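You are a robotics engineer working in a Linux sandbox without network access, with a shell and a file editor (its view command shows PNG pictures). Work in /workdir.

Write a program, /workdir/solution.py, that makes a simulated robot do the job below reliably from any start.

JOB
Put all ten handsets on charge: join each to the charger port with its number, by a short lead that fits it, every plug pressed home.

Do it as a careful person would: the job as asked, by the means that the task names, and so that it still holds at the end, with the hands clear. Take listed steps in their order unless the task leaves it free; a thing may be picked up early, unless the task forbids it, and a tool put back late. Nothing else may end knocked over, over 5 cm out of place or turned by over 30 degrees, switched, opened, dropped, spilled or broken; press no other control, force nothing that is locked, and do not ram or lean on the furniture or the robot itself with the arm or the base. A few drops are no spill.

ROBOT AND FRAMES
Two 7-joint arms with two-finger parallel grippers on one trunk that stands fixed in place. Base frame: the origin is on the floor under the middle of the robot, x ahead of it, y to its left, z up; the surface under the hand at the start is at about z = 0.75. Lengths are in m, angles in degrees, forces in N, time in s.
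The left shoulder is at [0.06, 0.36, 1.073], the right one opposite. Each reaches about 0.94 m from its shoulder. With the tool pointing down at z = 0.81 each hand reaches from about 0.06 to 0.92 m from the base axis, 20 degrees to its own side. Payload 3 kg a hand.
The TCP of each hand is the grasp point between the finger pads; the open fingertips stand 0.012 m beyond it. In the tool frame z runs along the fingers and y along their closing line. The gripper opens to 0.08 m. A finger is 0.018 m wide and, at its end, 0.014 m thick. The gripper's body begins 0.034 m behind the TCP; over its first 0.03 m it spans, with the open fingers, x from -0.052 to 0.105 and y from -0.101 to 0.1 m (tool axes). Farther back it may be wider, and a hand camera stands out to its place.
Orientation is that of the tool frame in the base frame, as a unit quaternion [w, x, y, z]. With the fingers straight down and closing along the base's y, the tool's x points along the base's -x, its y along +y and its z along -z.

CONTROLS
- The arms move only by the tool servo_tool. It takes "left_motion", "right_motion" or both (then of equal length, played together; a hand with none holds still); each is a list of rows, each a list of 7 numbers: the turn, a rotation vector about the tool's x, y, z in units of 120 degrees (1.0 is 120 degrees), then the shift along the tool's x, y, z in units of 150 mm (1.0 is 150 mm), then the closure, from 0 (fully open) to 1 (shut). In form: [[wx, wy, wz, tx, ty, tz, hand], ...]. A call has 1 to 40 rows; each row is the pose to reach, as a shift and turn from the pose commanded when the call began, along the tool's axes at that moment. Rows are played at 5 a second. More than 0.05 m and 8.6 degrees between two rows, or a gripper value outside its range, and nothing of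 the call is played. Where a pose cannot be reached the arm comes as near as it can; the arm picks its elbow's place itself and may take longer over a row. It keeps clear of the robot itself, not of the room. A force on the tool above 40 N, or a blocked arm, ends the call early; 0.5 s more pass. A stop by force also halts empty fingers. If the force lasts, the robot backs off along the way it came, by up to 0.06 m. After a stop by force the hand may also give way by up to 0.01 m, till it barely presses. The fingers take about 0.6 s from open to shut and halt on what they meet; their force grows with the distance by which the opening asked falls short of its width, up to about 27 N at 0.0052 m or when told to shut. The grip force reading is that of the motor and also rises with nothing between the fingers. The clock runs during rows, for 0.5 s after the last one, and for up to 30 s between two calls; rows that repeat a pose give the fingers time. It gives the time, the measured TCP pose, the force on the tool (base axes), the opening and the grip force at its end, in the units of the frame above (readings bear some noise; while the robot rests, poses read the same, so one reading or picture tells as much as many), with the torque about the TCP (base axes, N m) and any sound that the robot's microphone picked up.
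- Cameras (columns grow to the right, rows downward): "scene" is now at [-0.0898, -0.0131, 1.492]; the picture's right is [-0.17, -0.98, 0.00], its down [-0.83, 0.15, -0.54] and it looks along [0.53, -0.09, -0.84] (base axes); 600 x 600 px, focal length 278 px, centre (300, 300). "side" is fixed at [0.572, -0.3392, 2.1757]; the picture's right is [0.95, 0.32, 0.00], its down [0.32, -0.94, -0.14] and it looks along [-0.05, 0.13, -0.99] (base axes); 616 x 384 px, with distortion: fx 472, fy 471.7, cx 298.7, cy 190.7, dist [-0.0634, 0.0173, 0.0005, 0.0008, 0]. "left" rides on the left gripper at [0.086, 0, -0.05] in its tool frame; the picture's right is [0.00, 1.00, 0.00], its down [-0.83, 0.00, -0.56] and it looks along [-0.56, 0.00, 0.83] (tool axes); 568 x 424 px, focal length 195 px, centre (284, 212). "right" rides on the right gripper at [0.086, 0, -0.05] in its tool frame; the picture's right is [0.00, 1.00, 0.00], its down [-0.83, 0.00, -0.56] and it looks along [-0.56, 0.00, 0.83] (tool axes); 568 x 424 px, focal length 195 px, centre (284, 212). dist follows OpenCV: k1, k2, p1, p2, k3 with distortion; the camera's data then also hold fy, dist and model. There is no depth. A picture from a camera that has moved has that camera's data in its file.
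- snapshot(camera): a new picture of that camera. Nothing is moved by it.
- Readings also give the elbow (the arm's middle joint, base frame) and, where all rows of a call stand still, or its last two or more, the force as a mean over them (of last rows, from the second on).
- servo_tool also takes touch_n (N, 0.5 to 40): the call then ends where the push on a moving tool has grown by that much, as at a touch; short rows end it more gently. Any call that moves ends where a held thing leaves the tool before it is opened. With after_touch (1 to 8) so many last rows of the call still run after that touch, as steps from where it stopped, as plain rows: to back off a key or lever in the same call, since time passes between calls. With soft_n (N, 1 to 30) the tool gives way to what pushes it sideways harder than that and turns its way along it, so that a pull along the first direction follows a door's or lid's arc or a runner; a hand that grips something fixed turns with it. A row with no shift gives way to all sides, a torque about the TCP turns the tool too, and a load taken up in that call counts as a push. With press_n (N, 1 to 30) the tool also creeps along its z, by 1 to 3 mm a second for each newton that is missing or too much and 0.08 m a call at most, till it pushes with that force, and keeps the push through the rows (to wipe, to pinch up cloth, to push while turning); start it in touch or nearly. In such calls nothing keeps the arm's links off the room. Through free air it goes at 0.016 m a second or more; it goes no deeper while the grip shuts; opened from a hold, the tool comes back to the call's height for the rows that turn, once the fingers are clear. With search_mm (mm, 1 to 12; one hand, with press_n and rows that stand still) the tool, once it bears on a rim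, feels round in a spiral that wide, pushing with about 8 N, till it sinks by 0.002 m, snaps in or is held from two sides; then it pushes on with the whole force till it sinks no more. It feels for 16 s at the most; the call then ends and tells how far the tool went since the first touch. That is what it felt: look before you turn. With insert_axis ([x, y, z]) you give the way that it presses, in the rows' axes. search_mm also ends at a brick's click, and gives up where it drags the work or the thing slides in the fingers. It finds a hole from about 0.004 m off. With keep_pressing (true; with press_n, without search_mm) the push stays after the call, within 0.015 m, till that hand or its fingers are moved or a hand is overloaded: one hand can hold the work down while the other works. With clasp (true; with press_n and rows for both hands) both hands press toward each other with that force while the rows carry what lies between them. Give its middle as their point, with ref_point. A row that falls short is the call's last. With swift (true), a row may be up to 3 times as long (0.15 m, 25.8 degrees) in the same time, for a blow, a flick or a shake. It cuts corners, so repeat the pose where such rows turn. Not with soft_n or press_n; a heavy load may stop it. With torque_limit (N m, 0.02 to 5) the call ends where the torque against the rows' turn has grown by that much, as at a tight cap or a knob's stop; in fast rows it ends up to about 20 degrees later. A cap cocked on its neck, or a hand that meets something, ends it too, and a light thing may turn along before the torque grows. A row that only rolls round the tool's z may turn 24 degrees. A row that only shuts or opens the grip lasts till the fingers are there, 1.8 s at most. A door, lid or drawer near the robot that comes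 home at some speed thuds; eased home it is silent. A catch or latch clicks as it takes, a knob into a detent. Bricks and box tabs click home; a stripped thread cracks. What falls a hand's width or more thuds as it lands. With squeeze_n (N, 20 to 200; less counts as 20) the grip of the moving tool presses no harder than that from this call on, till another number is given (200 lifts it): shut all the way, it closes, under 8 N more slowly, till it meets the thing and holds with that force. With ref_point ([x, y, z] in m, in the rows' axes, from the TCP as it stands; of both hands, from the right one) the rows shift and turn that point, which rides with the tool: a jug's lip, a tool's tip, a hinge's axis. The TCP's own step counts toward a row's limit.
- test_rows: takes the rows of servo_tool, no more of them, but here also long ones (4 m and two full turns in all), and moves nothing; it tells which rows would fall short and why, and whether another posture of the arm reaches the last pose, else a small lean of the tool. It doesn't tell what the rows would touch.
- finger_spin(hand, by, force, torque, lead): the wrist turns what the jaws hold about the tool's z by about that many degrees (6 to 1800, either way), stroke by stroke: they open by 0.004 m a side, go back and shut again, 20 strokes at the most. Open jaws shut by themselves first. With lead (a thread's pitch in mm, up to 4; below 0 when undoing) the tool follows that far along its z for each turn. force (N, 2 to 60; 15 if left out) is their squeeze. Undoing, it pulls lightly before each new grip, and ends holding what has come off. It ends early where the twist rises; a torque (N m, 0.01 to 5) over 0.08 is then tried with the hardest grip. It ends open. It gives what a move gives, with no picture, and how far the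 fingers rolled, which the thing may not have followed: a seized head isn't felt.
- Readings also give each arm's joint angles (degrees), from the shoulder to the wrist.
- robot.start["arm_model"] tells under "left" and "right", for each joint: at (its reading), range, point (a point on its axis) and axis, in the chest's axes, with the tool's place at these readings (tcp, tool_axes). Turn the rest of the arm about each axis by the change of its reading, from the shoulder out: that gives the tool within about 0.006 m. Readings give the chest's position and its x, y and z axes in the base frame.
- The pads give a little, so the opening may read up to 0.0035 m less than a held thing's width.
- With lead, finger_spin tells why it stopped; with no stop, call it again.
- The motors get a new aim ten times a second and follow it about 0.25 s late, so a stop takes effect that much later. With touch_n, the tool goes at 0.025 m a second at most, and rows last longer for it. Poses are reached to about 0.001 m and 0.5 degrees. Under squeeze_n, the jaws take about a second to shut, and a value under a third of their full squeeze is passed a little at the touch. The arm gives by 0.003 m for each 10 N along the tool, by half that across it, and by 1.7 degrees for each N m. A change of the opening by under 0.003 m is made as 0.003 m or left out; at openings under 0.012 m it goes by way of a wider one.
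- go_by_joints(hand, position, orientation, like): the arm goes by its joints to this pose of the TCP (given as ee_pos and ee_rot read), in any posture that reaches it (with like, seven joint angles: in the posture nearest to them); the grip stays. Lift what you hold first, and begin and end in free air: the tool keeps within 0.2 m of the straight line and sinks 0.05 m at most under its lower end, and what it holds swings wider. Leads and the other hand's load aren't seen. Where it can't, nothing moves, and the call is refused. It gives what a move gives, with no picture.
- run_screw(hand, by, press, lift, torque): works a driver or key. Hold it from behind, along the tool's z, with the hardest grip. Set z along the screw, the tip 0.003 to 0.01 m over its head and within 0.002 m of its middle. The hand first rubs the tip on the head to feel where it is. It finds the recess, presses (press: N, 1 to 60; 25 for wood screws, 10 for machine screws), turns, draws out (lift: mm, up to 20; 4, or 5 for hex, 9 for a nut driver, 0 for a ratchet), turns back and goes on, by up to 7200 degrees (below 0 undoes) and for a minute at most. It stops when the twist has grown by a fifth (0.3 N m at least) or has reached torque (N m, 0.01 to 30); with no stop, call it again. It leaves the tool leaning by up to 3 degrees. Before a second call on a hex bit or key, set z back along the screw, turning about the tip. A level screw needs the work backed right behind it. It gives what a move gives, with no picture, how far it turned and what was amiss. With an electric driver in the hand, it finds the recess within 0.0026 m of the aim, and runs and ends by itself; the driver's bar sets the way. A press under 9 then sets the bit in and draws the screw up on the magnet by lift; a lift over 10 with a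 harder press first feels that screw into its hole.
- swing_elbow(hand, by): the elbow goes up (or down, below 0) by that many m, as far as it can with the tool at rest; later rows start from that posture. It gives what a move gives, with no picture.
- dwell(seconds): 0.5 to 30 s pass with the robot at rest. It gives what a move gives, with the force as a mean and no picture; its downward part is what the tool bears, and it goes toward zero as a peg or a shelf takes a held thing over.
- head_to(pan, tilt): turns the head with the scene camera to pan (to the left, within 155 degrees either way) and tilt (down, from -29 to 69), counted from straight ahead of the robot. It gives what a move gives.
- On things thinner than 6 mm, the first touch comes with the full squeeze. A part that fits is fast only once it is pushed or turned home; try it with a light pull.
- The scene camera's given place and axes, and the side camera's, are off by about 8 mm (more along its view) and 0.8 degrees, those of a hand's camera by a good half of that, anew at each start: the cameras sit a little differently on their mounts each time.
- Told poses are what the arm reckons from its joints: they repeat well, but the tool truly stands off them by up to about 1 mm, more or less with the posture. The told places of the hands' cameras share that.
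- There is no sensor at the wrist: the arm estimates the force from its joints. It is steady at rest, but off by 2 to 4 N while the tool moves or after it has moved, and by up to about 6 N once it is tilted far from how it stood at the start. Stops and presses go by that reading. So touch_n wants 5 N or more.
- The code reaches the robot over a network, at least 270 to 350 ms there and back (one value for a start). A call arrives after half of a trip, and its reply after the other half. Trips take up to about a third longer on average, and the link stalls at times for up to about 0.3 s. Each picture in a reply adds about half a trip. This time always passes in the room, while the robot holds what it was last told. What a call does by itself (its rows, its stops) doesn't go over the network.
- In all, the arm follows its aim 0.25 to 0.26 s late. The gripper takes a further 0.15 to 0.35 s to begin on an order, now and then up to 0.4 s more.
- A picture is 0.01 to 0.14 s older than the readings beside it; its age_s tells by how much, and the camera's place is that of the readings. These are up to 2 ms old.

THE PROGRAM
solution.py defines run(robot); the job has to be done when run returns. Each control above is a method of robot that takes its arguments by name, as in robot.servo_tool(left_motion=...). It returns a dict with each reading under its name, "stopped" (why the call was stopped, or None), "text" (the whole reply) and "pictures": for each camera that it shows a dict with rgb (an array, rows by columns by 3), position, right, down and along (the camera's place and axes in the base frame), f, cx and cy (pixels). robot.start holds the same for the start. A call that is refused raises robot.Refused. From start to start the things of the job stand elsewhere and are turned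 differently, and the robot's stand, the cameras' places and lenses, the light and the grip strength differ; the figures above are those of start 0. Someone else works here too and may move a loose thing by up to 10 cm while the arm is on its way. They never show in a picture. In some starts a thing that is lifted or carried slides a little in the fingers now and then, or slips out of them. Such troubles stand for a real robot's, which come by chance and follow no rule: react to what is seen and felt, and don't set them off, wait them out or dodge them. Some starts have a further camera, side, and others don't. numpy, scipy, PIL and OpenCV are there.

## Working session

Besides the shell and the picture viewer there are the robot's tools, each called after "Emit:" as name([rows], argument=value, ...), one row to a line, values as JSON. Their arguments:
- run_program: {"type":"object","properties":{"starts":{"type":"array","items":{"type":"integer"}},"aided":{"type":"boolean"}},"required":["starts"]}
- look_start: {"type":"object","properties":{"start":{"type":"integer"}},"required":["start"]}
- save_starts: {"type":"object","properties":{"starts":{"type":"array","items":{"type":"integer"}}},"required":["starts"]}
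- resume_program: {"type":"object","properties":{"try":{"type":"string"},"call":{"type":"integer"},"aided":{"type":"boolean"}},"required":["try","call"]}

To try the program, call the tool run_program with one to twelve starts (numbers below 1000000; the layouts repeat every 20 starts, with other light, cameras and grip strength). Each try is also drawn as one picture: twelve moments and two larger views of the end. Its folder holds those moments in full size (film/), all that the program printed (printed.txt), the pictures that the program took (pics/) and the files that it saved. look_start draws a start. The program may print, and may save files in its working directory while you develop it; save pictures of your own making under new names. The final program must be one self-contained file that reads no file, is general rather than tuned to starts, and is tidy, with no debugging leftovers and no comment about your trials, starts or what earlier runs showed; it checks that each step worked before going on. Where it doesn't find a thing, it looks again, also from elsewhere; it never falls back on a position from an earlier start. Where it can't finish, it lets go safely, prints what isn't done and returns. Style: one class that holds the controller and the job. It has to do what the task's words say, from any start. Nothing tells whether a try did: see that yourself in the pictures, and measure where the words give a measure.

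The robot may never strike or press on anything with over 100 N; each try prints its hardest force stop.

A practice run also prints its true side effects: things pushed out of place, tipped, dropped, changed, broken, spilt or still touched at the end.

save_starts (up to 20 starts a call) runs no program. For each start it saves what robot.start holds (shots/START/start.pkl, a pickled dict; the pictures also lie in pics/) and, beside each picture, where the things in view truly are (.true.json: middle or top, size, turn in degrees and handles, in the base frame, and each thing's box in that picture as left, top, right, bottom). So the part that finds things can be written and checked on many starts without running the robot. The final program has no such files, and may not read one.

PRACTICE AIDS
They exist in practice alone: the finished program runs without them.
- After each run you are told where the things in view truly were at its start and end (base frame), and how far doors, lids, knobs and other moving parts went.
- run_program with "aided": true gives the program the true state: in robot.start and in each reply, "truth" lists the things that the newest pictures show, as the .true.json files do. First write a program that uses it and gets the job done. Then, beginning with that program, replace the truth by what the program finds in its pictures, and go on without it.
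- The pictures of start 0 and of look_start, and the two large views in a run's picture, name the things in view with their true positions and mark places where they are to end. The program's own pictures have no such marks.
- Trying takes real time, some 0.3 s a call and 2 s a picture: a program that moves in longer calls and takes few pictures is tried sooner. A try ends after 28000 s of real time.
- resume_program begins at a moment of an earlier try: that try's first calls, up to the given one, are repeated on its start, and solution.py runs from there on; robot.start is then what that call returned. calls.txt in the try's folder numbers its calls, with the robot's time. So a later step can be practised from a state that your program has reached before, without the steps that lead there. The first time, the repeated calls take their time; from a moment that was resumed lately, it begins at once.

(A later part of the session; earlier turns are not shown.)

Emit:
run_program(starts=[13,6,17,11], aided=true)

```text
start 13: the program ran to its end; ended at 1951 s after 829 calls; force stops 0; side effects: none; picture: runs/027_start13/film.png
truly, at the start (base frame, m): short white lead middle [0.769, 0.152, 0.752]; wide white plug middle [0.724, 0.076, 0.754], turned -113.0 degrees; narrow white plug middle [0.764, 0.062, 0.753], turned 69.0 degrees; short black lead middle [0.454, -0.532, 0.753]; wide black plug middle [0.393, -0.465, 0.755], turned 121.0 degrees; round-pin black plug middle [0.429, -0.446, 0.754], turned -27.0 degrees; short white lead middle [0.599, 0.205, 0.752]; wide white plug middle [0.584, 0.117, 0.754], turned -86.0 degrees; narrow white plug middle [0.626, 0.12, 0.753], turned 97.0 degrees; short white lead middle [0.366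, 0.065, 0.752]; wide white plug middle [0.387, -0.022, 0.754], turned -63.0 degrees; narrow white plug middle [0.424, -0.003, 0.753], turned 122.0 degrees; short black lead middle [0.688, -0.632, 0.753]; wide black plug middle [0.668, -0.543, 0.754], turned 88.0 degrees; round-pin black plug middle [0.71, -0.544, 0.754], turned -6.0 degrees; short white lead middle [0.674, -0.564, 0.752]
truly, at the end (base frame, m): short white lead middle [0.561, -0.14, 0.885]; wide white plug middle [0.532, -0.108, 0.79], turned -90.0 degrees; narrow white plug middle [0.608, -0.108, 0.914], turned 90.0 degrees; short black lead middle [0.549, -0.364, 0.888]; wide black plug middle [0.532, -0.336, 0.79], turned 90.0 degrees; short white lead middle [0.558, -0.181, 0.887]; wide white plug middle [0.532, -0.147, 0.79], turned -89.0 degrees; narrow white plug middle [0.608, -0.146, 0.914], turned 89.0 degrees; short white lead middle [0.54, -0.397, 0.899]; wide white plug middle [0.532, -0.374, 0.79], turned 91.0 degrees; narrow white plug middle [0.608, -0.374, 0.914], turned 89.0 degrees; short black lead middle [0.583, -0.058, 0.881]; wide black plug middle [0.532, -0.069, 0.79], turned -90.0 degrees; round-pin black plug middle [0.607, -0.07, 0.886], turned 5.0 degrees; short white lead middle [0.606, -0.027, 0.878]; wide white plug middle [0.532, -0.032, 0.789], turned -90.0 degrees
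[2, 2, 2, 2, 2, 2, 2, 2, 2, 2] 1950

start 6: the program ran to its end; ended at 1910 s after 882 calls; force stops 0; side effects: none; picture: runs/027_start6/film.png
truly, at the start (base frame, m): short white lead middle [0.651, 0.181, 0.752]; wide white plug middle [0.625, 0.095, 0.754], turned -93.0 degrees; narrow white plug middle [0.667, 0.093, 0.753], turned 90.0 degrees; short black lead middle [0.32, -0.441, 0.752]; wide black plug middle [0.314, -0.35, 0.754], turned 80.0 degrees; round-pin black plug middle [0.356, -0.358, 0.754], turned -114.0 degrees; short white lead middle [0.454, 0.201, 0.752]; wide white plug middle [0.45, 0.111, 0.754], turned -79.0 degrees; narrow white plug middle [0.491, 0.12, 0.753], turned 104.0 degrees; short white lead middle [0.283, 0.112, 0.752]; wide white plug middle [0.311, 0.027, 0.754], turned -58.0 degrees; narrow white plug middle [0.347, 0.049, 0.753], turned 124.0 degrees; short black lead middle [0.607, -0.527, 0.752]; wide black plug middle [0.62, -0.438, 0.754], turned 64.0 degrees; round-pin black plug middle [0.659, -0.453, 0.754], turned -127.0 degrees; short white lead middle [0.6, -0.446, 0.753]
truly, at the end (base frame, m): short white lead middle [0.438, 0.037, 0.899]; wide white plug middle [0.432, 0.018, 0.79], turned -90.0 degrees; narrow white plug middle [0.508, 0.018, 0.914], turned 90.0 degrees; short black lead middle [0.472, -0.318, 0.874]; wide black plug middle [0.432, -0.286, 0.79], turned -90.0 degrees; round-pin black plug middle [0.508, -0.286, 0.883], turned -179.0 degrees; short white lead middle [0.483, -0.084, 0.889]; wide white plug middle [0.432, -0.096, 0.79], turned 90.0 degrees; narrow white plug middle [0.508, -0.096, 0.914], turned 90.0 degrees; short white lead middle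 [0.444, -0.289, 0.888]; wide white plug middle [0.432, -0.324, 0.79], turned -89.0 degrees; narrow white plug middle [0.508, -0.324, 0.914], turned 90.0 degrees; short black lead middle [0.472, 0.014, 0.876]; wide black plug middle [0.432, -0.02, 0.79], turned -90.0 degrees; round-pin black plug middle [0.508, -0.02, 0.884], turned 0.0 degrees; short white lead middle [0.45, -0.062, 0.9]
[2, 2, 2, 2, 2, 2, 2, 2, 2, 2] 1910

start 17: the program ran to its end; ended at 2241 s after 938 calls; force stops 0; side effects: none; picture: runs/027_start17/film.png
truly, at the start (base frame, m): short white lead middle [0.656, 0.244, 0.752]; wide white plug middle [0.611, 0.167, 0.754], turned -104.0 degrees; narrow white plug middle [0.664, 0.152, 0.753], turned 101.0 degrees; short black lead middle [0.363, -0.414, 0.752]; wide black plug middle [0.316, -0.336, 0.754], turned 104.0 degrees; round-pin black plug middle [0.356, -0.324, 0.754], turned -81.0 degrees; short white lead middle [0.49, 0.205, 0.752]; wide white plug middle [0.504, 0.105, 0.754], turned -39.0 degrees; narrow white plug middle [0.546, 0.148, 0.753], turned 61.0 degrees; short white lead middle [0.288, 0.079, 0.752]; wide white plug middle [0.283, -0.01, 0.754], turned -80.0 degrees; narrow white plug middle [0.324, -0.002, 0.753], turned 103.0 degrees; short black lead middle [0.606, -0.445, 0.752]; wide black plug middle [0.611, -0.355, 0.754], turned 69.0 degrees; round-pin black plug middle [0.651, -0.366, 0.754], turned -120.0 degrees; short white lead middle [0.564, -0.546, 0.752]
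truly, at the end (base frame, m): short white lead middle [0.446, -0.144, 0.895]; wide white plug middle [0.432, -0.172, 0.789], turned -90.0 degrees; narrow white plug middle [0.507, -0.172, 0.914], turned 89.0 degrees; short black lead middle [0.47, -0.24, 0.885]; wide black plug middle [0.432, -0.21, 0.789], turned -90.0 degrees; round-pin black plug middle [0.508, -0.21, 0.883], turned -180.0 degrees; short white lead middle [0.468, -0.072, 0.903]; wide white plug middle [0.433, -0.058, 0.79], turned -90.0 degrees; narrow white plug middle [0.508, -0.058, 0.914], turned -90.0 degrees; short white lead middle [0.438, -0.299, 0.894]; wide white plug middle [0.432, -0.324, 0.79], turned -90.0 degrees; narrow white plug middle [0.507, -0.324, 0.915], turned 89.0 degrees; short black lead middle [0.481, -0.17, 0.867]; wide black plug middle [0.432, -0.134, 0.79], turned -90.0 degrees; round-pin black plug middle [0.508, -0.135, 0.884], turned -180.0 degrees; short white lead middle [0.445, 0.017, 0.904]
[2, 2, 2, 2, 2, 2, 2, 2, 2, 2] 2240

start 11: the program ran to its end; ended at 1830 s after 797 calls; force stops 0; side effects: none; picture: runs/027_start11/film.png
truly, at the start (base frame, m): short white lead middle [0.615, 0.17, 0.752]; wide white plug middle [0.615, 0.077, 0.754], turned -83.0 degrees; narrow white plug middle [0.659, 0.094, 0.754], turned -77.0 degrees; short black lead middle [0.322, -0.591, 0.752]; wide black plug middle [0.277, -0.512, 0.754], turned 106.0 degrees; round-pin black plug middle [0.318, -0.501, 0.754], turned -88.0 degrees; short white lead middle [0.513, 0.165, 0.752]; wide white plug middle [0.517, 0.076, 0.754], turned -74.0 degrees; narrow white plug middle [0.557, 0.088, 0.753], turned 109.0 degrees; short white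 lead middle [0.266, 0.037, 0.752]; wide white plug middle [0.275, -0.052, 0.754], turned -70.0 degrees; narrow white plug middle [0.315, -0.037, 0.753], turned 113.0 degrees; short black lead middle [0.612, -0.456, 0.752]; wide black plug middle [0.598, -0.366, 0.754], turned 80.0 degrees; round-pin black plug middle [0.639, -0.37, 0.754], turned -99.0 degrees; short white lead middle [0.575, -0.587, 0.752]
truly, at the end (base frame, m): short white lead middle [0.449, -0.192, 0.893]; wide white plug middle [0.432, -0.222, 0.79], turned -89.0 degrees; narrow white plug middle [0.507, -0.222, 0.914], turned 89.0 degrees; short black lead middle [0.472, -0.369, 0.874]; wide black plug middle [0.432, -0.336, 0.79], turned -90.0 degrees; round-pin black plug middle [0.508, -0.336, 0.883], turned -180.0 degrees; short white lead middle [0.448, -0.081, 0.89]; wide white plug middle [0.431, -0.108, 0.79], turned -90.0 degrees; narrow white plug middle [0.508, -0.108, 0.914], turned 90.0 degrees; short white lead middle [0.442, -0.341, 0.892]; wide white plug middle [0.432, -0.374, 0.79], turned -89.0 degrees; narrow white plug middle [0.508, -0.373, 0.914], turned 90.0 degrees; short black lead middle [0.482, -0.28, 0.893]; wide black plug middle [0.432, -0.26, 0.79], turned -90.0 degrees; round-pin black plug middle [0.508, -0.258, 0.884], turned -180.0 degrees; short white lead middle [0.482, -0.038, 0.9]
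[2, 2, 2, 2, 2, 2, 2, 2, 2, 2] 1829
```

```bash
cd /workdir && cat dev/lg.sh && for s in 13 6 17 11; do echo == $s; grep VERDICT runs/027_start$s/log.txt | tail -2; grep -c "heard.*pop" runs/027_start$s/log.txt; grep SETBACK runs/027_start$s/log.txt; done
```

```text
#!/bin/bash
# short log: dev/lg.sh rundir  (events only)
python3 - "$@" <<'P'
import sys,re
n=0;w=int(sys.argv[2]) if len(sys.argv)>2 else 130;out=[]
for l in open(f'/workdir/runs/{sys.argv[1]}/log.txt'):
    l=l0=l.rstrip()
    if l.startswith('#'):
        n=int(l.split()[0][1:])
        if 'press=' in l:
            m=re.search(r'p=\[[^,]*, [^,]*, ([^\]]*)\]',l); d=re.search(r' : (\[.*?\])',l); out[-1]+=' [%s%.1f%s%s]'%('' if 'searc' in l else 'R',float(m.group(1))*1000,' %.0f,%.0f,%.0f'%tuple(1000*v for v in eval(d.group(1))) if d and 'snap' not in l else '','+' if 'snap' in l else '')
        elif 'STOP' in l or 'heard' in l: out.append('   #%d %s'%(n,re.sub(r' q=\[[^\]]*\]','',l.split('|',1)[-1])[:w]))
        continue
    l=re.sub(r'(\d\.\d\d\d)\d',r'\1',l); l=re.sub(r'[\[\]<>]|(?<=\D)0(?=\.)','',l[3:]).join([l[:3],'']) if 0 else l; l=(lambda x:x)(l.replace(' [None None]','').replace(' 1.090]','').replace(' 0.900]',''))
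    if re.match(r'>+ (plug_in_wide|fetch|pick|lay_anew|lay_out|set_down|restage|drag)|!',l):
        l=re.sub(r'^>+ ','',l).replace('plug_in_','').replace('SETBACK in ','')
        out.append('%d %s'%(n,l[:w]))
    elif re.match(r'<+ (pick|hand_over)',l): out[-1]+=' w'+(re.findall(r' w ([\d.]+)',l0)+['...--'])[0][3:]
print('\n'.join(out))
P
== 13
< VERDICT 1w:789/0 2w:790/3 2r:886/1 3w:790/2 3n:914/0 4w:790/2 4n:914/0 9w:790/0 10w:790/0 10n:914/2
< VERDICT 1w:789/0 2w:790/3 2r:886/1 3w:790/2 3n:914/0 4w:790/2 4n:914/0 9w:790/0 10w:790/0 10n:914/2
0
!!! SETBACK in plug_in_wide stopped in row 6 (left hand): the held thing left the tool; the commanded pose is now the measured one
!!! SETBACK in press_home the plug did not go home
!!! SETBACK in plug_in_wide stopped in row 4 (right hand): the held thing left the tool; the commanded pose is now the measured one
== 6
< VERDICT 1w:790/1 1n:914/0 2w:790/0 2r:884/0 4w:790/0 4n:914/0 9w:790/0 9r:883/0 10w:790/0 10n:914/3
< VERDICT 1w:790/1 1n:914/0 2w:790/0 2r:884/0 4w:790/0 4n:914/0 9w:790/0 9r:883/0 10w:790/0 10n:914/3
0
!!! SETBACK in hand_over stopped in row 4 (left hand): the arm was blocked (arm near the robot's body); the commanded pose is now the measured one
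!!! SETBACK in hand_over stopped in row 5 (left hand): the arm was blocked (arm near the robot's body); the commanded pose is now the measured one
!!! SETBACK in fetch stopped in row 21 (left hand): the held thing left the tool; the commanded pose is now the measured one
!!! SETBACK in plug_in_wide stopped in row 9 (right hand): the held thing left the tool; the commanded pose is now the measured one
== 17
< VERDICT 3w:790/2 3n:914/0 5w:790/1 5r:884/0 6w:789/0 6n:914/1 7w:789/0 7r:883/0 10w:790/1 10n:915/2
< VERDICT 3w:790/2 3n:914/0 5w:790/1 5r:884/0 6w:789/0 6n:914/1 7w:789/0 7r:883/0 10w:790/1 10n:915/2
0
!!! SETBACK in hand_over the plug has slipped
!!! SETBACK in plug_in_wide stopped in row 37 (right hand): the arm was blocked; the commanded pose is now the measured one
!!! SETBACK in press_home the plug did not go home
!!! SETBACK in plug_in_wide stopped in row 33 (right hand): the arm was blocked; the commanded pose is now the measured one
== 11
< VERDICT 3w:790/2 3n:914/0 6w:790/0 6n:914/1 7w:790/0 7r:884/1 9w:790/1 9r:883/0 10w:790/1 10n:914/4
< VERDICT 3w:790/2 3n:914/0 6w:790/0 6n:914/1 7w:790/0 7r:884/1 9w:790/1 9r:883/0 10w:790/1 10n:914/4
0
```

View /workdir/runs/027_start13/film.png

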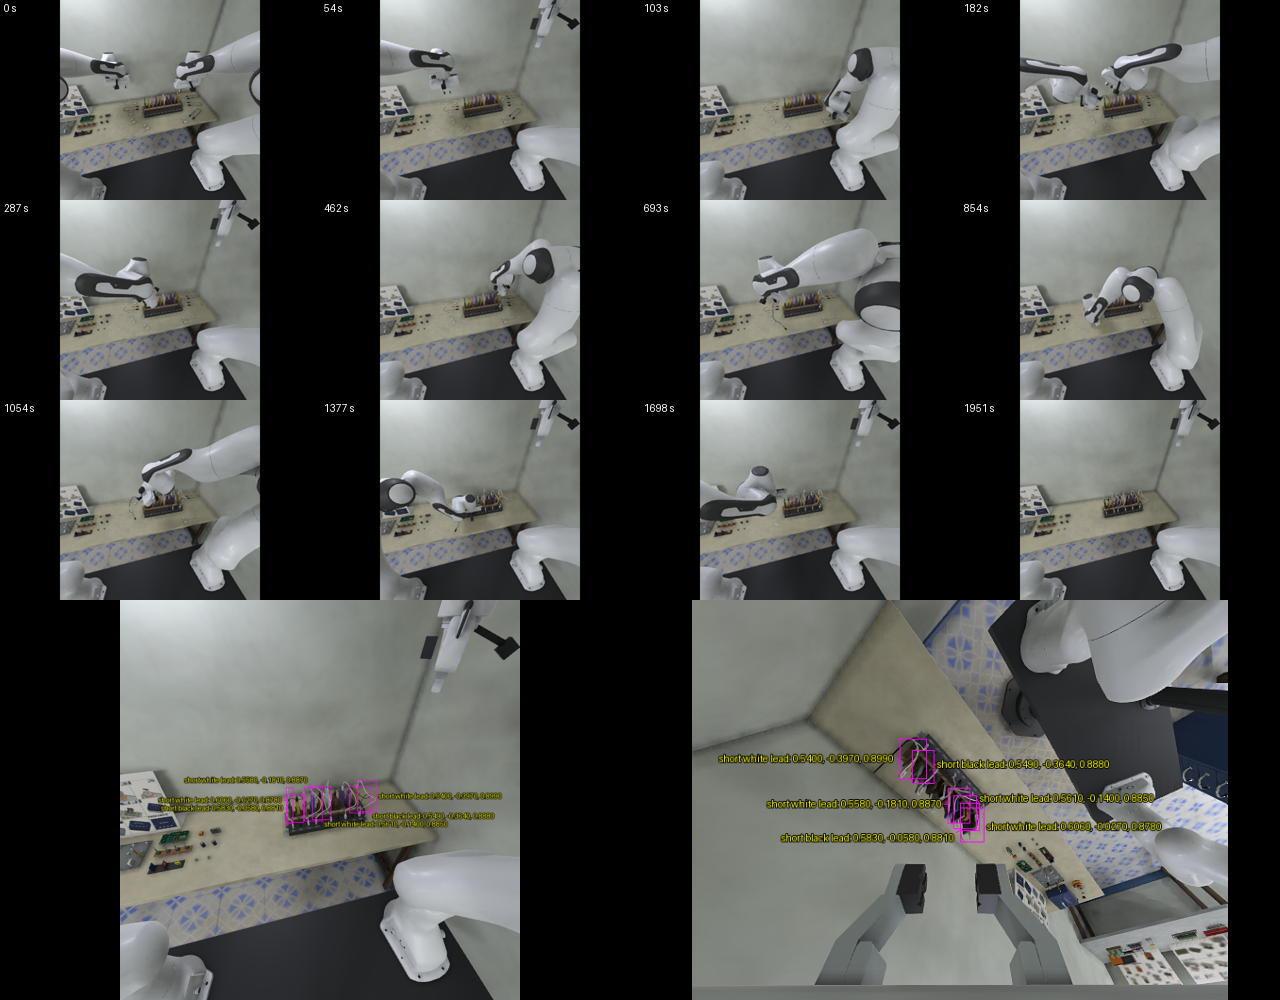

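```bash
cd /workdir && grep VERDICT runs/027_start13/log.txt | sed 's/\/[0-9]*//g' | cut -c1-150; dev/lg.sh 027_start13 110
```

```text
< VERDICT 9w:789 9r:883
< VERDICT 9w:789 9r:883 10w:790 10n:914
< VERDICT 9w:790 9r:883 10w:790 10n:914
< VERDICT 9w:790 9r:883 10w:790 10n:914
< VERDICT 9w:790 9r:883 10w:790 10n:914
< VERDICT 9w:790 9r:883 10w:790 10n:914
< VERDICT 2w:790 2r:886 9w:790 9r:883 10w:790 10n:914
< VERDICT 2w:790 2r:886 4w:789 4n:914 9w:790 10w:790 10n:914
< VERDICT 2w:790 2r:886 3w:790 3n:914 4w:790 4n:914 9w:790 10w:790 10n:914
< VERDICT 1w:789 2w:790 2r:886 3w:790 3n:914 4w:790 4n:914 9w:790 10w:790 10n:914
< VERDICT 1w:789 2w:790 2r:886 3w:790 3n:914 4w:790 4n:914 9w:790 10w:790 10n:914
26 wide [<slot 9>]
44 fetch [<b wide 0.82 (0.385,-0.457) 120 c56> left]
59 pick [left <b wide 0.86 (0.405,-0.084) 87 c56> w153
   #68  p=[0.4054, -0.0803, 0.8644] w=0.0000 F=[-0.3, -0.5, -0.5] STOP  6 (left hand): the held thing left the tool
68 !!! wide stopped in row 6 (left hand): the held thing left the tool; the commanded pose is now the measured on
73 wide [<slot 9>]
76 pick [left <b wide 0.84 (0.424,-0.089) 70 c56> w153 w071 [800.9+]
104 pick [left <b black edge 0.77 (0.443,-0.280) 114 c31> w071 w071 [894.6+]
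127 wide [<slot 10>]
130 pick [left <w wide 0.83 (0.391,-0.032) 297 c16> w153 w071 [799.9+]
158 pick [left <w white 0.90 (0.413,-0.258) 101 c50> w109 w112 [928.3 2,-4,-2] [R925.1] [924.9 -4,-7,-2] [913.1 -0,10,-12] [915.2 3,7,-5] [921.4 1,8,-4] [R913.6] [920.3 -5,-1,-1] [915.9 -3,-1,-1] [915.4 -2,7,-4]
211 !!! press_home the plug did not go home
212 set_down [right <slot 10>]
224 pick [left <w white edge 0.90 (0.431,-0.283) 63 c56> w061 w058 [929.7 -0,0,-2] [R925.3+]
250 wide [<slot 7>]
257 fetch [<b wide 0.81 (0.563,-0.495) 77 c56> right]
273 pick [right <b wide 0.85 (0.405,-0.192) 252 c56> w153 w071 [806.0 -1,1,-3] [R800.7+]
301 pick [left <b black edge 0.88 (0.412,-0.126) 107 c27> w071 w071 [894.6+]
324 wide [<slot 8>]
332 pick [right <w wide 0.91 (0.481,0.083) 291 c56> w153
   #341  p=[0.4822, 0.0801, 0.8257] w=0.0000 F=[1.1, 1.5, 0.2] STOP  4 (right hand): the held thing left the tool
341 !!! wide stopped in row 4 (right hand): the held thing left the tool; the commanded pose is now the measured o
346 wide [<slot 8>]
349 pick [right <w wide 0.75 (0.480,0.080) 291 c11> w150 w071 [799.1+]
375 pick [left <w white 0.90 (0.431,-0.140) 90 c44> w109 w112 [925.6+]
398 wide [<slot 5>]
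406 fetch [<b wide 0.69 (0.629,0.045) 264 c56> right]
422 pick [right <b wide 0.83 (0.406,-0.167) 288 c21> w153 w071 [800.8+]
448 pick [left <b black 0.89 (0.441,-0.029) 87 c42> w102 w105 [894.2+]
471 wide [<slot 6>]
478 fetch [<w wide 0.78 (0.370,-0.357) 90 c56> right]
496 pick [right <w wide 0.88 (0.398,-0.089) 255 c25> w153 w071 [799.9+]
522 pick [left <w white 0.88 (0.415,-0.088) 88 c44> w109 w112 [924.4+]
545 wide [<slot 2>]
552 pick [right <b wide 0.78 (0.665,-0.533) 91 c56> w153 w071 [800.8+]
579 pick [left <b black 0.70 (0.340,0.070) 163 c33> w102 w102 [897.5 3,-1,-7] [R896.3+]
603 wide [<slot 4>]
608 fetch [<w wide 0.88 (0.584,0.105) 274 c56> right]
624 pick [right <w wide 0.88 (0.403,-0.113) 263 c56> w153 w071 [801.6+]
650 pick [left <w white 0.92 (0.439,0.009) 86 c44> w109 w112 [923.8+]
673 wide [<slot 3>]
681 fetch [<w wide 0.88 (0.719,0.064) 250 c56> right]
697 pick [right <w wide 0.89 (0.400,-0.139) 252 c56> w150 w071 [801.7+]
723 pick [left <w white 0.90 (0.412,0.071) 97 c43> w109 w112 [924.5+]
746 wide [<slot 1>]
762 fetch [<w wide 0.87 (0.664,-0.462) 84 c56> right]
778 pick [right <w wide 0.85 (0.411,-0.037) 281 c40> w153 w071 [801.8+]
804 pick [left <w white 0.87 (0.405,0.118) 94 c41> w109 w112 [923.4+]
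```

```bash
cd /workdir && sed -n '/^#589 /,/^#603 /p' runs/027_start13/log.txt | cut -c1-260; for s in 6 17 11; do echo == $s; dev/lg.sh 027_start$s 100; done; cat runs/*/log.txt | grep VERDICT | grep -o "[0-9]*r:[0-9]*" | cut -d: -f2 | sort | uniq -c
```

```text
#589 t=1410.8 r=2271 servo touch=10 right=3 | p=[0.4739, 0.0167, 0.9009] w=0.0323 F=[0.9, 1.2, 1.5] q=[30, 15, 9, 130, 50, 33, -109] 
#590 t=1412.2 r=2273 servo right=1 | p=[0.4743, 0.017, 0.9011] w=0.0102 F=[0.5, 1.0, 1.1] q=[30, 15, 8, 130, 50, 34, -109] 
#591 t=1413.6 r=2276 servo left_=1 | p=[0.4688, 0.0374, 0.8833] w=0.0320 F=[-1.5, 0.9, 0.3] q=[-39, 54, 55, 148, -42, -26, -38] 
#592 t=1415.7 r=2280 servo left_=6 | p=[0.4524, 0.1006, 0.9715] w=0.0320 F=[-1.6, 0.2, -0.4] q=[-71, 54, 76, 157, -55, -9, -29] 
#593 t=1417.1 r=2283 servo left_=2 | p=[0.4526, 0.1, 1.0602] w=0.0320 F=[-2.2, 2.2, 0.1] q=[-83, 61, 95, 157, -51, 6, -24] 
#594 t=1422.0 r=2295 go_by hand=left | p=[0.3599, 0.4, 1.4008] w=0.0320 F=[0.3, 0.5, -0.7] q=[-5, -34, -1, 101, -1, 113, -57] 
<< hand_over None [None <held black face [ 0.     -0.      0.0246] w 0.0102>]
#595 t=1426.1 r=2307 servo right=16 | p=[0.6069, -0.0712, 0.9601] w=0.0102 F=[-1.0, 1.0, -0.7] q=[43, 20, -16, 110, 7, 51, 24] 
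>> press_home [right [ 0.6069 -0.0705  0.874 ] 180]
#596 t=1426.1 r=2308 snaps camer=right 
#597 t=1429.0 r=2316 servo right=8 | p=[0.6061, -0.0699, 0.9129] w=0.0102 F=[-0.5, 1.9, 1.7] q=[42, 24, -15, 112, 8, 46, 23] 
#598 t=1438.1 r=2342 servo right=10 press=20 searc=5 | p=[0.6092, -0.0713, 0.8975] w=0.0102 F=[-0.1, 1.3, 2.5] q=[40, 26, -14, 111, 9, 44, 22] STOP  10 (right hand): sank the right : [0.0027, -0.0013, -0.007]
#599 t=1442.0 r=2355 servo right=15 press=22 | p=[0.6087, -0.0699, 0.8963] w=0.0102 F=[-4.2, -1.3, 20.0] q=[42, 24, -14, 115, 7, 37, 24]  heard: snap
#600 t=1443.0 r=2358 servo right=1 | p=[0.6086, -0.0703, 0.8964] w=0.0102 F=[-1.6, 0.8, 5.5] q=[42, 24, -14, 115, 7, 37, 24] 
#601 t=1444.9 r=2361 servo right=1 | p=[0.6083, -0.0704, 0.8961] w=0.0241 F=[-0.1, 0.5, -0.5] q=[42, 24, -14, 115, 7, 38, 24] 
#602 t=1447.7 r=2366 servo right=10 | p=[0.6132, -0.0719, 1.0339] w=0.0262 F=[0.8, 0.3, -0.9] q=[42, 13, -15, 109, 2, 55, 26] 
#603 t=1447.7 r=2367 snaps camer=right 
== 6
26 wide [<slot 9>]
44 fetch [<b wide 0.83 (0.315,-0.340) 80 c56> right]
62 pick [right <b wide 0.90 (0.302,-0.064) 252 c56> w152 w073 [801.4+]
88 pick [left <b black 0.80 (0.313,-0.155) 92 c44> w101 w101 [896.3+]
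111 wide [<slot 10>]
115 pick [right <w wide 0.88 (0.317,0.017) 302 c56> w152 w073 [801.4+]
141 pick [left <w white 0.83 (0.337,-0.171) 90 c44> w110 w112 [924.9+]
164 wide [<slot 7>]
171 fetch [<b wide 0.88 (0.459,-0.406) 67 c56> right]
187 pick [right <b wide 0.93 (0.300,-0.037) 245 c54> w152 w073 [804.1+]
213 pick [left <b black 0.83 (0.314,-0.075) 90 c44> w101 w101 [895.9+]
236 wide [<slot 8>]
244 pick [right <w wide 0.82 (0.329,0.097) 289 c56> w152 w073 [800.9+]
271 pick [left <w white 0.85 (0.338,-0.093) 89 c43> w119 w121 [927.1+]
293 wide [<slot 5>]
296 fetch [<b wide 0.88 (0.545,0.122) 290 c56> right]
313 pick [right <b wide 0.92 (0.308,-0.040) 279 c24> w152 w073 [801.0+]
339 pick [left <b black 0.82 (0.327,0.028) 95 c42> w101 w101 [897.9+]
362 wide [<slot 6>]
369 fetch [<w wide 0.76 (0.613,-0.346) 68 c56> right]
385 fetch [<w wide 0.91 (0.362,-0.464) 95 c56> right]
400 pick [right <w wide 0.87 (0.301,-0.047) 245 c24> w152 w073 [804.6+]
426 pick [left <w white 0.85 (0.311,-0.034) 91 c43> w108 w110 [925.5+]
449 wide [<slot 2>]
465 fetch [<b wide 0.88 (0.613,-0.427) 68 c56> right]
481 pick [right <b wide 0.92 (0.309,-0.019) 262 c56> w152 w073 [806.4 -2,0,-7] [R803.8+]
508 pick [left <b black 0.89 (0.256,0.031) 200 c34> w119
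   #522  p=[0.3404, 0.0822, 0.8866] w=0.0319 F=[-0.9, -0.7, 2.0] STOP  4 (left hand): the arm was blocked (a
522 !!! hand_over stopped in row 4 (left hand): the arm was blocked (arm near the robot's body); the com
   #524  p=[0.3408, 0.0816, 0.8867] w=0.0319 F=[-1.7, -1.4, 0.4] STOP  1 (left hand): the arm was blocked (a
526 set_down [right <slot 2>]
538 pick [left <b black 0.84 (0.302,0.109) 87 c35> w101 w101 [896.7+]
561 wide [<slot 4>]
570 fetch [<w wide 0.85 (0.452,0.099) 281 c56> right]
586 pick [right <w wide 0.90 (0.304,-0.063) 216 c18> w152 w073 [801.1+]
611 pick [left <w white 0.83 (0.311,0.028) 93 c40> w110 w110 [925.7+]
633 wide [<slot 3>]
640 fetch [<w wide 0.78 (0.481,-0.453) 30 c1> right]
657 pick [right <w wide 0.90 (0.306,0.013) 274 c29> w152 w070 [803.6+]
683 pick [left <w white 0.81 (0.321,0.077) 111 c32> w121
   #697  p=[0.3555, 0.0775, 0.9494] w=0.0319 F=[-1.4, 0.2, 0.5] STOP  5 (left hand): the arm was blocked (ar
697 !!! hand_over stopped in row 5 (left hand): the arm was blocked (arm near the robot's body); the com
703 set_down [right <slot 3>]
715 pick [left <w white edge 0.86 (0.309,0.075) 67 c28> w059 w059 [925.7+]
738 wide [<slot 1>]
750 fetch [<w wide 0.81 (0.624,0.083) 267 c56> right]
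761 fetch [<w wide 0.89 (0.601,0.115) 314 c56> right]
   #768  p=[0.3912, 0.1391, 1.0997] w=0.0000 F=[0.9, -0.9, 0.3] STOP  21 (left hand): the held thing left th
768 !!! fetch stopped in row 21 (left hand): the held thing left the tool; the commanded pose is now the
772 wide [<slot 1>]
783 fetch [<w wide 0.89 (0.410,0.092) 353 c56> right]
798 pick [right <w wide 0.92 (0.308,-0.036) 289 c19> w152
   #806  p=[0.3077, -0.0376, 0.9597] w=0.0000 F=[0.6, -0.8, -2.3] STOP  9 (right hand): the held thing left 
806 !!! wide stopped in row 9 (right hand): the held thing left the tool; the commanded pose is now the 
811 wide [<slot 1>]
814 fetch [<w wide 0.92 (0.354,-0.057) 308 c56> right]
831 pick [right <w wide 0.91 (0.306,-0.039) 275 c53> w152 w070 [804.0+]
856 pick [left <w white 0.83 (0.347,0.162) 87 c43> w121 w123 [925.5+]
== 17
26 wide [<slot 9>]
44 pick [right <b wide 0.84 (0.445,-0.436) 95 c56> w155 w073 [800.9+]
75 pick [left <b black 0.86 (0.312,-0.160) 91 c15> w102 w102 [897.6+]
98 wide [<slot 10>]
98 pick [right <w wide 0.88 (0.284,-0.021) 279 c56> w152 w076 [801.8+]
124 pick [left <w white 0.91 (0.334,-0.164) 90 c43> w116 w116 [930.4 -1,-4,-4] [R926.3+]
150 wide [<slot 7>]
157 fetch [<b wide 0.76 (0.614,-0.345) 73 c16> right]
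180 fetch [<b wide 0.88 (0.312,-0.327) 107 c56> right]
197 pick [right <b wide 0.88 (0.304,-0.040) 259 c54> w152 w073 [802.6+]
223 pick [left <b black 0.89 (0.313,-0.076) 90 c43> w102 w102 [896.7+]
246 wide [<slot 8>]
249 fetch [<w white 0.83 (0.356,-0.227) 111 c12> right]
266 fetch [<w wide 0.84 (0.358,-0.257) 261 c56> right]
286 pick [right <w wide 0.88 (0.311,-0.086) 335 c9> w155 w076 [802.7+]
312 pick [left <w white 0.87 (0.321,-0.082) 112 c44> w116
320 !!! hand_over the plug has slipped
321 set_down [left <slot 8>]
333 pick [left <w white 0.83 (0.309,-0.091) 133 c38> w122 w125 [925.7+]
354 wide [<slot 5>]
373 pick [right <b wide 0.80 (0.535,-0.482) 60 c56> w152
   #381  p=[0.3418, -0.187, 1.1498] w=0.0155 F=[0.5, -1.8, 0.3] STOP  37 (right hand): the arm was blocked
381 !!! wide stopped in row 37 (right hand): the arm was blocked; the commanded pose is now the measured
382 set_down [right <slot 5>]
392 wide [<slot 5>]
395 pick [right <b wide 0.91 (0.316,-0.053) 257 c22> w158 w073 [805.5+]
421 pick [left <b black 0.89 (0.293,0.008) 96 c22> w102 w102 [897.4+]
444 wide [<slot 6>]
452 fetch [<w wide 0.84 (0.609,0.156) 255 c56> right]
468 pick [right <w wide 0.87 (0.313,-0.036) 302 c19> w155 w073 [803.1+]
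494 pick [left <w white 0.91 (0.331,-0.009) 92 c44> w119 w119 [926.9+]
517 wide [<slot 2>]
525 fetch [<b wide 0.86 (0.609,0.031) 276 c56> right]
540 fetch [<b wide 0.90 (0.580,0.092) 288 c56> right]
556 pick [right <b wide 0.90 (0.309,-0.041) 285 c21> w152 w073 [803.3+]
581 pick [left <b black 0.87 (0.365,0.121) 77 c43> w122 w125 [898.4+]
604 wide [<slot 4>]
613 pick [right <w wide 0.90 (0.413,0.126) 251 c38> w152 w076 [798.8+]
640 pick [left <w white 0.87 (0.341,0.058) 87 c44> w119 w122 [925.9+]
662 wide [<slot 3>]
670 fetch [<w wide 0.93 (0.506,0.093) 285 c22> right]
686 pick [right <w wide 0.90 (0.309,-0.036) 287 c20> w152 w073 [803.0+]
712 pick [left <w white 0.87 (0.343,0.130) 90 c44> w116 w116 [931.2 -6,-3,-3] [926.3 2,-4,-7] [R921.1] [916.5 -9,-5,-1] [914.5 1,-7,-10] [916.3 -10,-3,0] [914.9 -4,-5,-10] [914.6 -4,-5,-1] [914.2 -7,-9,-3]
761 !!! press_home the plug did not go home
762 set_down [right <slot 3>]
780 pick [left <w white 0.84 (0.316,0.053) 8 c46> w112 w112 [930.3 -4,2,-3] [R925.4+]
806 wide [<slot 1>]
822 pick [right <w wide 0.93 (0.499,-0.493) 39 c7> w155
   #830  p=[0.3385, -0.2465, 1.1566] w=0.0155 F=[1.0, -0.8, 0.8] STOP  33 (right hand): the arm was blocked
830 !!! wide stopped in row 33 (right hand): the arm was blocked; the commanded pose is now the measured
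831 set_down [right <slot 1>]
841 wide [<slot 1>]
844 pick [right <w wide 0.88 (0.318,-0.052) 279 c29> w152 w076 [803.9+]
869 lay_out [<slot 1> <w white 0.88 (0.320,0.164) 122 c30>]
886 lay_out [<slot 1> <w white 0.86 (0.313,0.132) 126 c29>]
903 pick [left <w white 0.86 (0.319,0.128) 123 c29> w125 w125 [932.3 -5,2,-2] [915.6 0,-9,-16] [928.6 2,-0,-2] [R923.9+]
== 11
26 wide [<slot 9>]
44 fetch [<b wide 0.80 (0.274,-0.501) 106 c56> right]
60 pick [right <b wide 0.79 (0.312,-0.119) 278 c56> w152 w074 [804.3 -3,1,-5] [R799.8+]
88 pick [left <b black 0.86 (0.307,-0.198) 93 c22> w104 w104 [897.3+]
111 wide [<slot 10>]
115 pick [right <w wide 0.82 (0.278,-0.062) 289 c16> w152 w074 [800.3+]
141 pick [left <w white 0.87 (0.341,-0.183) 91 c43> w107 w111 [925.9+]
164 wide [<slot 7>]
167 fetch [<b wide 0.77 (0.598,-0.356) 83 c56> right]
179 fetch [<b wide 0.70 (0.582,-0.437) 80 c56> right]
196 pick [right <b wide 0.81 (0.310,-0.113) 284 c56> w159 w070 [804.3+]
222 pick [left <b black 0.88 (0.310,-0.127) 94 c24> w104 w104 [895.0+]
245 wide [<slot 8>]
254 pick [right <w wide 0.88 (0.346,0.048) 266 c56> w152 w074 [802.7 -2,1,-7] [R799.0+]
283 pick [left <w white 0.86 (0.336,-0.142) 87 c43> w111 w115 [925.4+]
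306 wide [<slot 5>]
322 fetch [<b wide 0.74 (0.454,-0.499) 93 c56> right]
339 pick [right <b wide 0.78 (0.302,-0.037) 237 c24> w152 w074 [806.0 -4,-0,-4] [R801.5+]
367 pick [left <b black 0.88 (0.313,-0.050) 91 c43> w104 w104 [894.9+]
390 wide [<slot 6>]
393 fetch [<w wide 0.86 (0.617,0.065) 281 c56> right]
416 fetch [<w wide 0.66 (0.517,0.127) 341 c8> right]
432 pick [right <w wide 0.79 (0.311,-0.031) 288 c43> w152 w074 [801.3+]
458 pick [left <w white 0.87 (0.343,-0.074) 87 c44> w122 w126 [926.2+]
480 wide [<slot 2>]
488 fetch [<b wide 0.87 (0.608,0.008) 301 c56> right]
532 fetch [<b black 0.63 (0.567,0.120) 318 c17> right]
553 pick [right <b wide 0.81 (0.297,-0.021) 183 c16> w163 w074 [801.1+]
578 pick [left <b black 0.88 (0.298,0.074) 96 c42> w104 w104 [895.1+]
601 wide [<slot 4>]
604 fetch [<w wide 0.80 (0.360,-0.502) 119 c56> right]
621 pick [right <w wide 0.79 (0.311,-0.036) 284 c40> w152 w074 [800.7+]
647 pick [left <w white 0.90 (0.307,-0.007) 90 c42> w107 w111 [924.7+]
670 wide [<slot 3>]
678 pick [right <w wide 0.88 (0.500,0.098) 339 c5> w152 w074 [800.2+]
705 pick [left <w white 0.89 (0.327,0.054) 87 c44> w111 w111 [926.1+]
728 wide [<slot 1>]
731 fetch [<w wide 0.82 (0.536,-0.494) 100 c56> right]
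747 pick [right <w wide 0.78 (0.300,-0.031) 227 c21> w152 w074 [801.4+]
772 pick [left <w white 0.87 (0.314,0.117) 92 c43> w107 w111 [923.7+]
     63 883
    100 884
      5 886
```

```bash
cd /workdir && cat > tmp/q.py <<'E'
import pickle,glob,collections
import numpy as np
for f in sorted(glob.glob('runs/027_start13/v0*.pkl')):
    if int(f[-8:-4])>575:
        T=pickle.load(open(f,'rb'))['truth']
        print(f[-8:-4],[(t['centre'],t.get('yaw'),t.get('tilt')) for t in T if 'round' in t['name'] and t['centre'][1]>-0.1], set(t['name'] for t in T) if f.endswith('0607.pkl') else '')
print(T[0]); print({t['name'] for t in T})
C=collections.defaultdict(dict)
for f in sorted(glob.glob('runs/02[2-7]_*/v0*.pkl')):
    for t in pickle.load(open(f,'rb'))['truth']:
        if 'plug' in t['name'] and t['centre'][2]>0.78 and t.get('tilt',0) is not None: C[t['name'].split()[0]][f[:16],round(t['centre'][1]/0.038*2)]=t['centre'][2]
for k,v in C.items(): print(k,sorted(collections.Counter(v.values()).items()))
E
python3 tmp/q.py; ls runs/027_start13/; grep -n -i "snap" runs/027_start13/calls.txt | grep -v snapshot | head -3; cat runs/027_start13/printed.txt | tail -3
```

```text
0579 [([0.35, 0.069, 0.755], 75.0, 90)] 
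0582 [([0.35, 0.069, 0.755], 75.0, 90)] 
0608 [([0.607, -0.07, 0.886], 5.0, 2)] 
0612 [([0.607, -0.07, 0.886], 5.0, 2)] 
0624 [([0.607, -0.07, 0.886], 5.0, 2)] 
0628 [([0.607, -0.07, 0.886], 5.0, 2)] 
0650 [([0.607, -0.07, 0.886], 5.0, 2)] 
0654 [([0.607, -0.07, 0.886], 5.0, 2)] 
0676 [([0.607, -0.07, 0.886], 5.0, 2)] 
0681 [([0.607, -0.07, 0.886], 5.0, 2)] 
0686 [([0.607, -0.07, 0.886], 5.0, 2)] 
0697 [([0.607, -0.07, 0.886], 5.0, 2)] 
0701 [([0.607, -0.07, 0.886], 5.0, 2)] 
0723 [([0.607, -0.07, 0.886], 5.0, 2)] 
0727 [([0.607, -0.07, 0.886], 5.0, 2)] 
0749 [([0.607, -0.07, 0.886], 5.0, 2)] 
0754 [([0.607, -0.07, 0.886], 5.0, 2)] 
0757 [([0.607, -0.07, 0.886], 5.0, 2)] 
0762 [([0.607, -0.07, 0.886], 5.0, 2)] 
0766 [([0.607, -0.07, 0.886], 5.0, 2)] 
0778 [([0.607, -0.07, 0.886], 5.0, 2)] 
0782 [([0.607, -0.07, 0.886], 5.0, 2)] 
0804 [([0.607, -0.07, 0.886], 5.0, 2)] 
0808 [([0.607, -0.07, 0.886], 5.0, 2)] 
{'name': 'short white lead', 'centre': [0.561, -0.14, 0.885], 'corners': [[0.608, -0.108, 0.931], [0.523, -0.097, 0.835], [0.546, -0.172, 0.864], [0.562, -0.176, 0.898]], 'top_z': 0.951}
{'narrow white plug', 'wide black plug', 'short white lead', 'round-pin black plug', 'short black lead', 'wide white plug'}
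wide [(0.789, 7), (0.79, 37), (0.917, 1), (1.367, 1)]
round-pin [(0.883, 7), (0.884, 11), (0.886, 1), (1.184, 1)]
narrow [(0.914, 20), (0.915, 1)]
calls.txt
film
film.png
log.txt
pics
printed.txt
s0026.pkl
s0073.pkl
s0092.pkl
s0094.pkl
s0099.pkl
s0121.pkl
s0127.pkl
s0146.pkl
s0148.pkl
s0153.pkl
s0175.pkl
s0221.pkl
s0241.pkl
s0250.pkl
s0288.pkl
s0291.pkl
s0298.pkl
s0318.pkl
s0324.pkl
s0346.pkl
s0364.pkl
s0367.pkl
s0372.pkl
s0392.pkl
s0398.pkl
s0437.pkl
s0440.pkl
s0445.pkl
s0465.pkl
s0471.pkl
s0511.pkl
s0514.pkl
s0519.pkl
s0539.pkl
s0545.pkl
s0568.pkl
s0570.pkl
s0575.pkl
s0595.pkl
s0603.pkl
s0639.pkl
s0642.pkl
s0647.pkl
s0667.pkl
s0673.pkl
s0712.pkl
s0714.pkl
s0719.pkl
s0740.pkl
s0746.pkl
s0793.pkl
s0795.pkl
s0800.pkl
s0821.pkl
solution.py
v0002.pkl
v0003.pkl
v0005.pkl
v0009.pkl
v0011.pkl
v0013.pkl
v0015.pkl
v0020.pkl
v0022.pkl
v0024.pkl
v0026.pkl
v0029.pkl
v0032.pkl
v0037.pkl
v0040.pkl
v0044.pkl
v0048.pkl
v0059.pkl
v0064.pkl
v0076.pkl
v0081.pkl
v0104.pkl
v0108.pkl
v0130.pkl
v0135.pkl
v0158.pkl
v0162.pkl
v0224.pkl
v0228.pkl
v0253.pkl
v0257.pkl
v0261.pkl
v0273.pkl
v0277.pkl
v0301.pkl
v0305.pkl
v0327.pkl
v0332.pkl
v0337.pkl
v0349.pkl
v0353.pkl
v0375.pkl
v0379.pkl
v0401.pkl
v0406.pkl
v0410.pkl
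v0422.pkl
v0426.pkl
v0448.pkl
v0452.pkl
v0474.pkl
v0478.pkl
v0483.pkl
v0496.pkl
v0500.pkl
v0522.pkl
v0526.pkl
v0548.pkl
v0552.pkl
v0556.pkl
v0579.pkl
v0582.pkl
v0608.pkl
v0612.pkl
v0624.pkl
v0628.pkl
v0650.pkl
v0654.pkl
v0676.pkl
v0681.pkl
v0686.pkl
v0697.pkl
v0701.pkl
v0723.pkl
v0727.pkl
v0749.pkl
v0754.pkl
v0757.pkl
v0762.pkl
v0766.pkl
v0778.pkl
v0782.pkl
v0804.pkl
v0808.pkl
[2, 2, 2, 2, 2, 2, 2, 2, 2, 2] 1950
```

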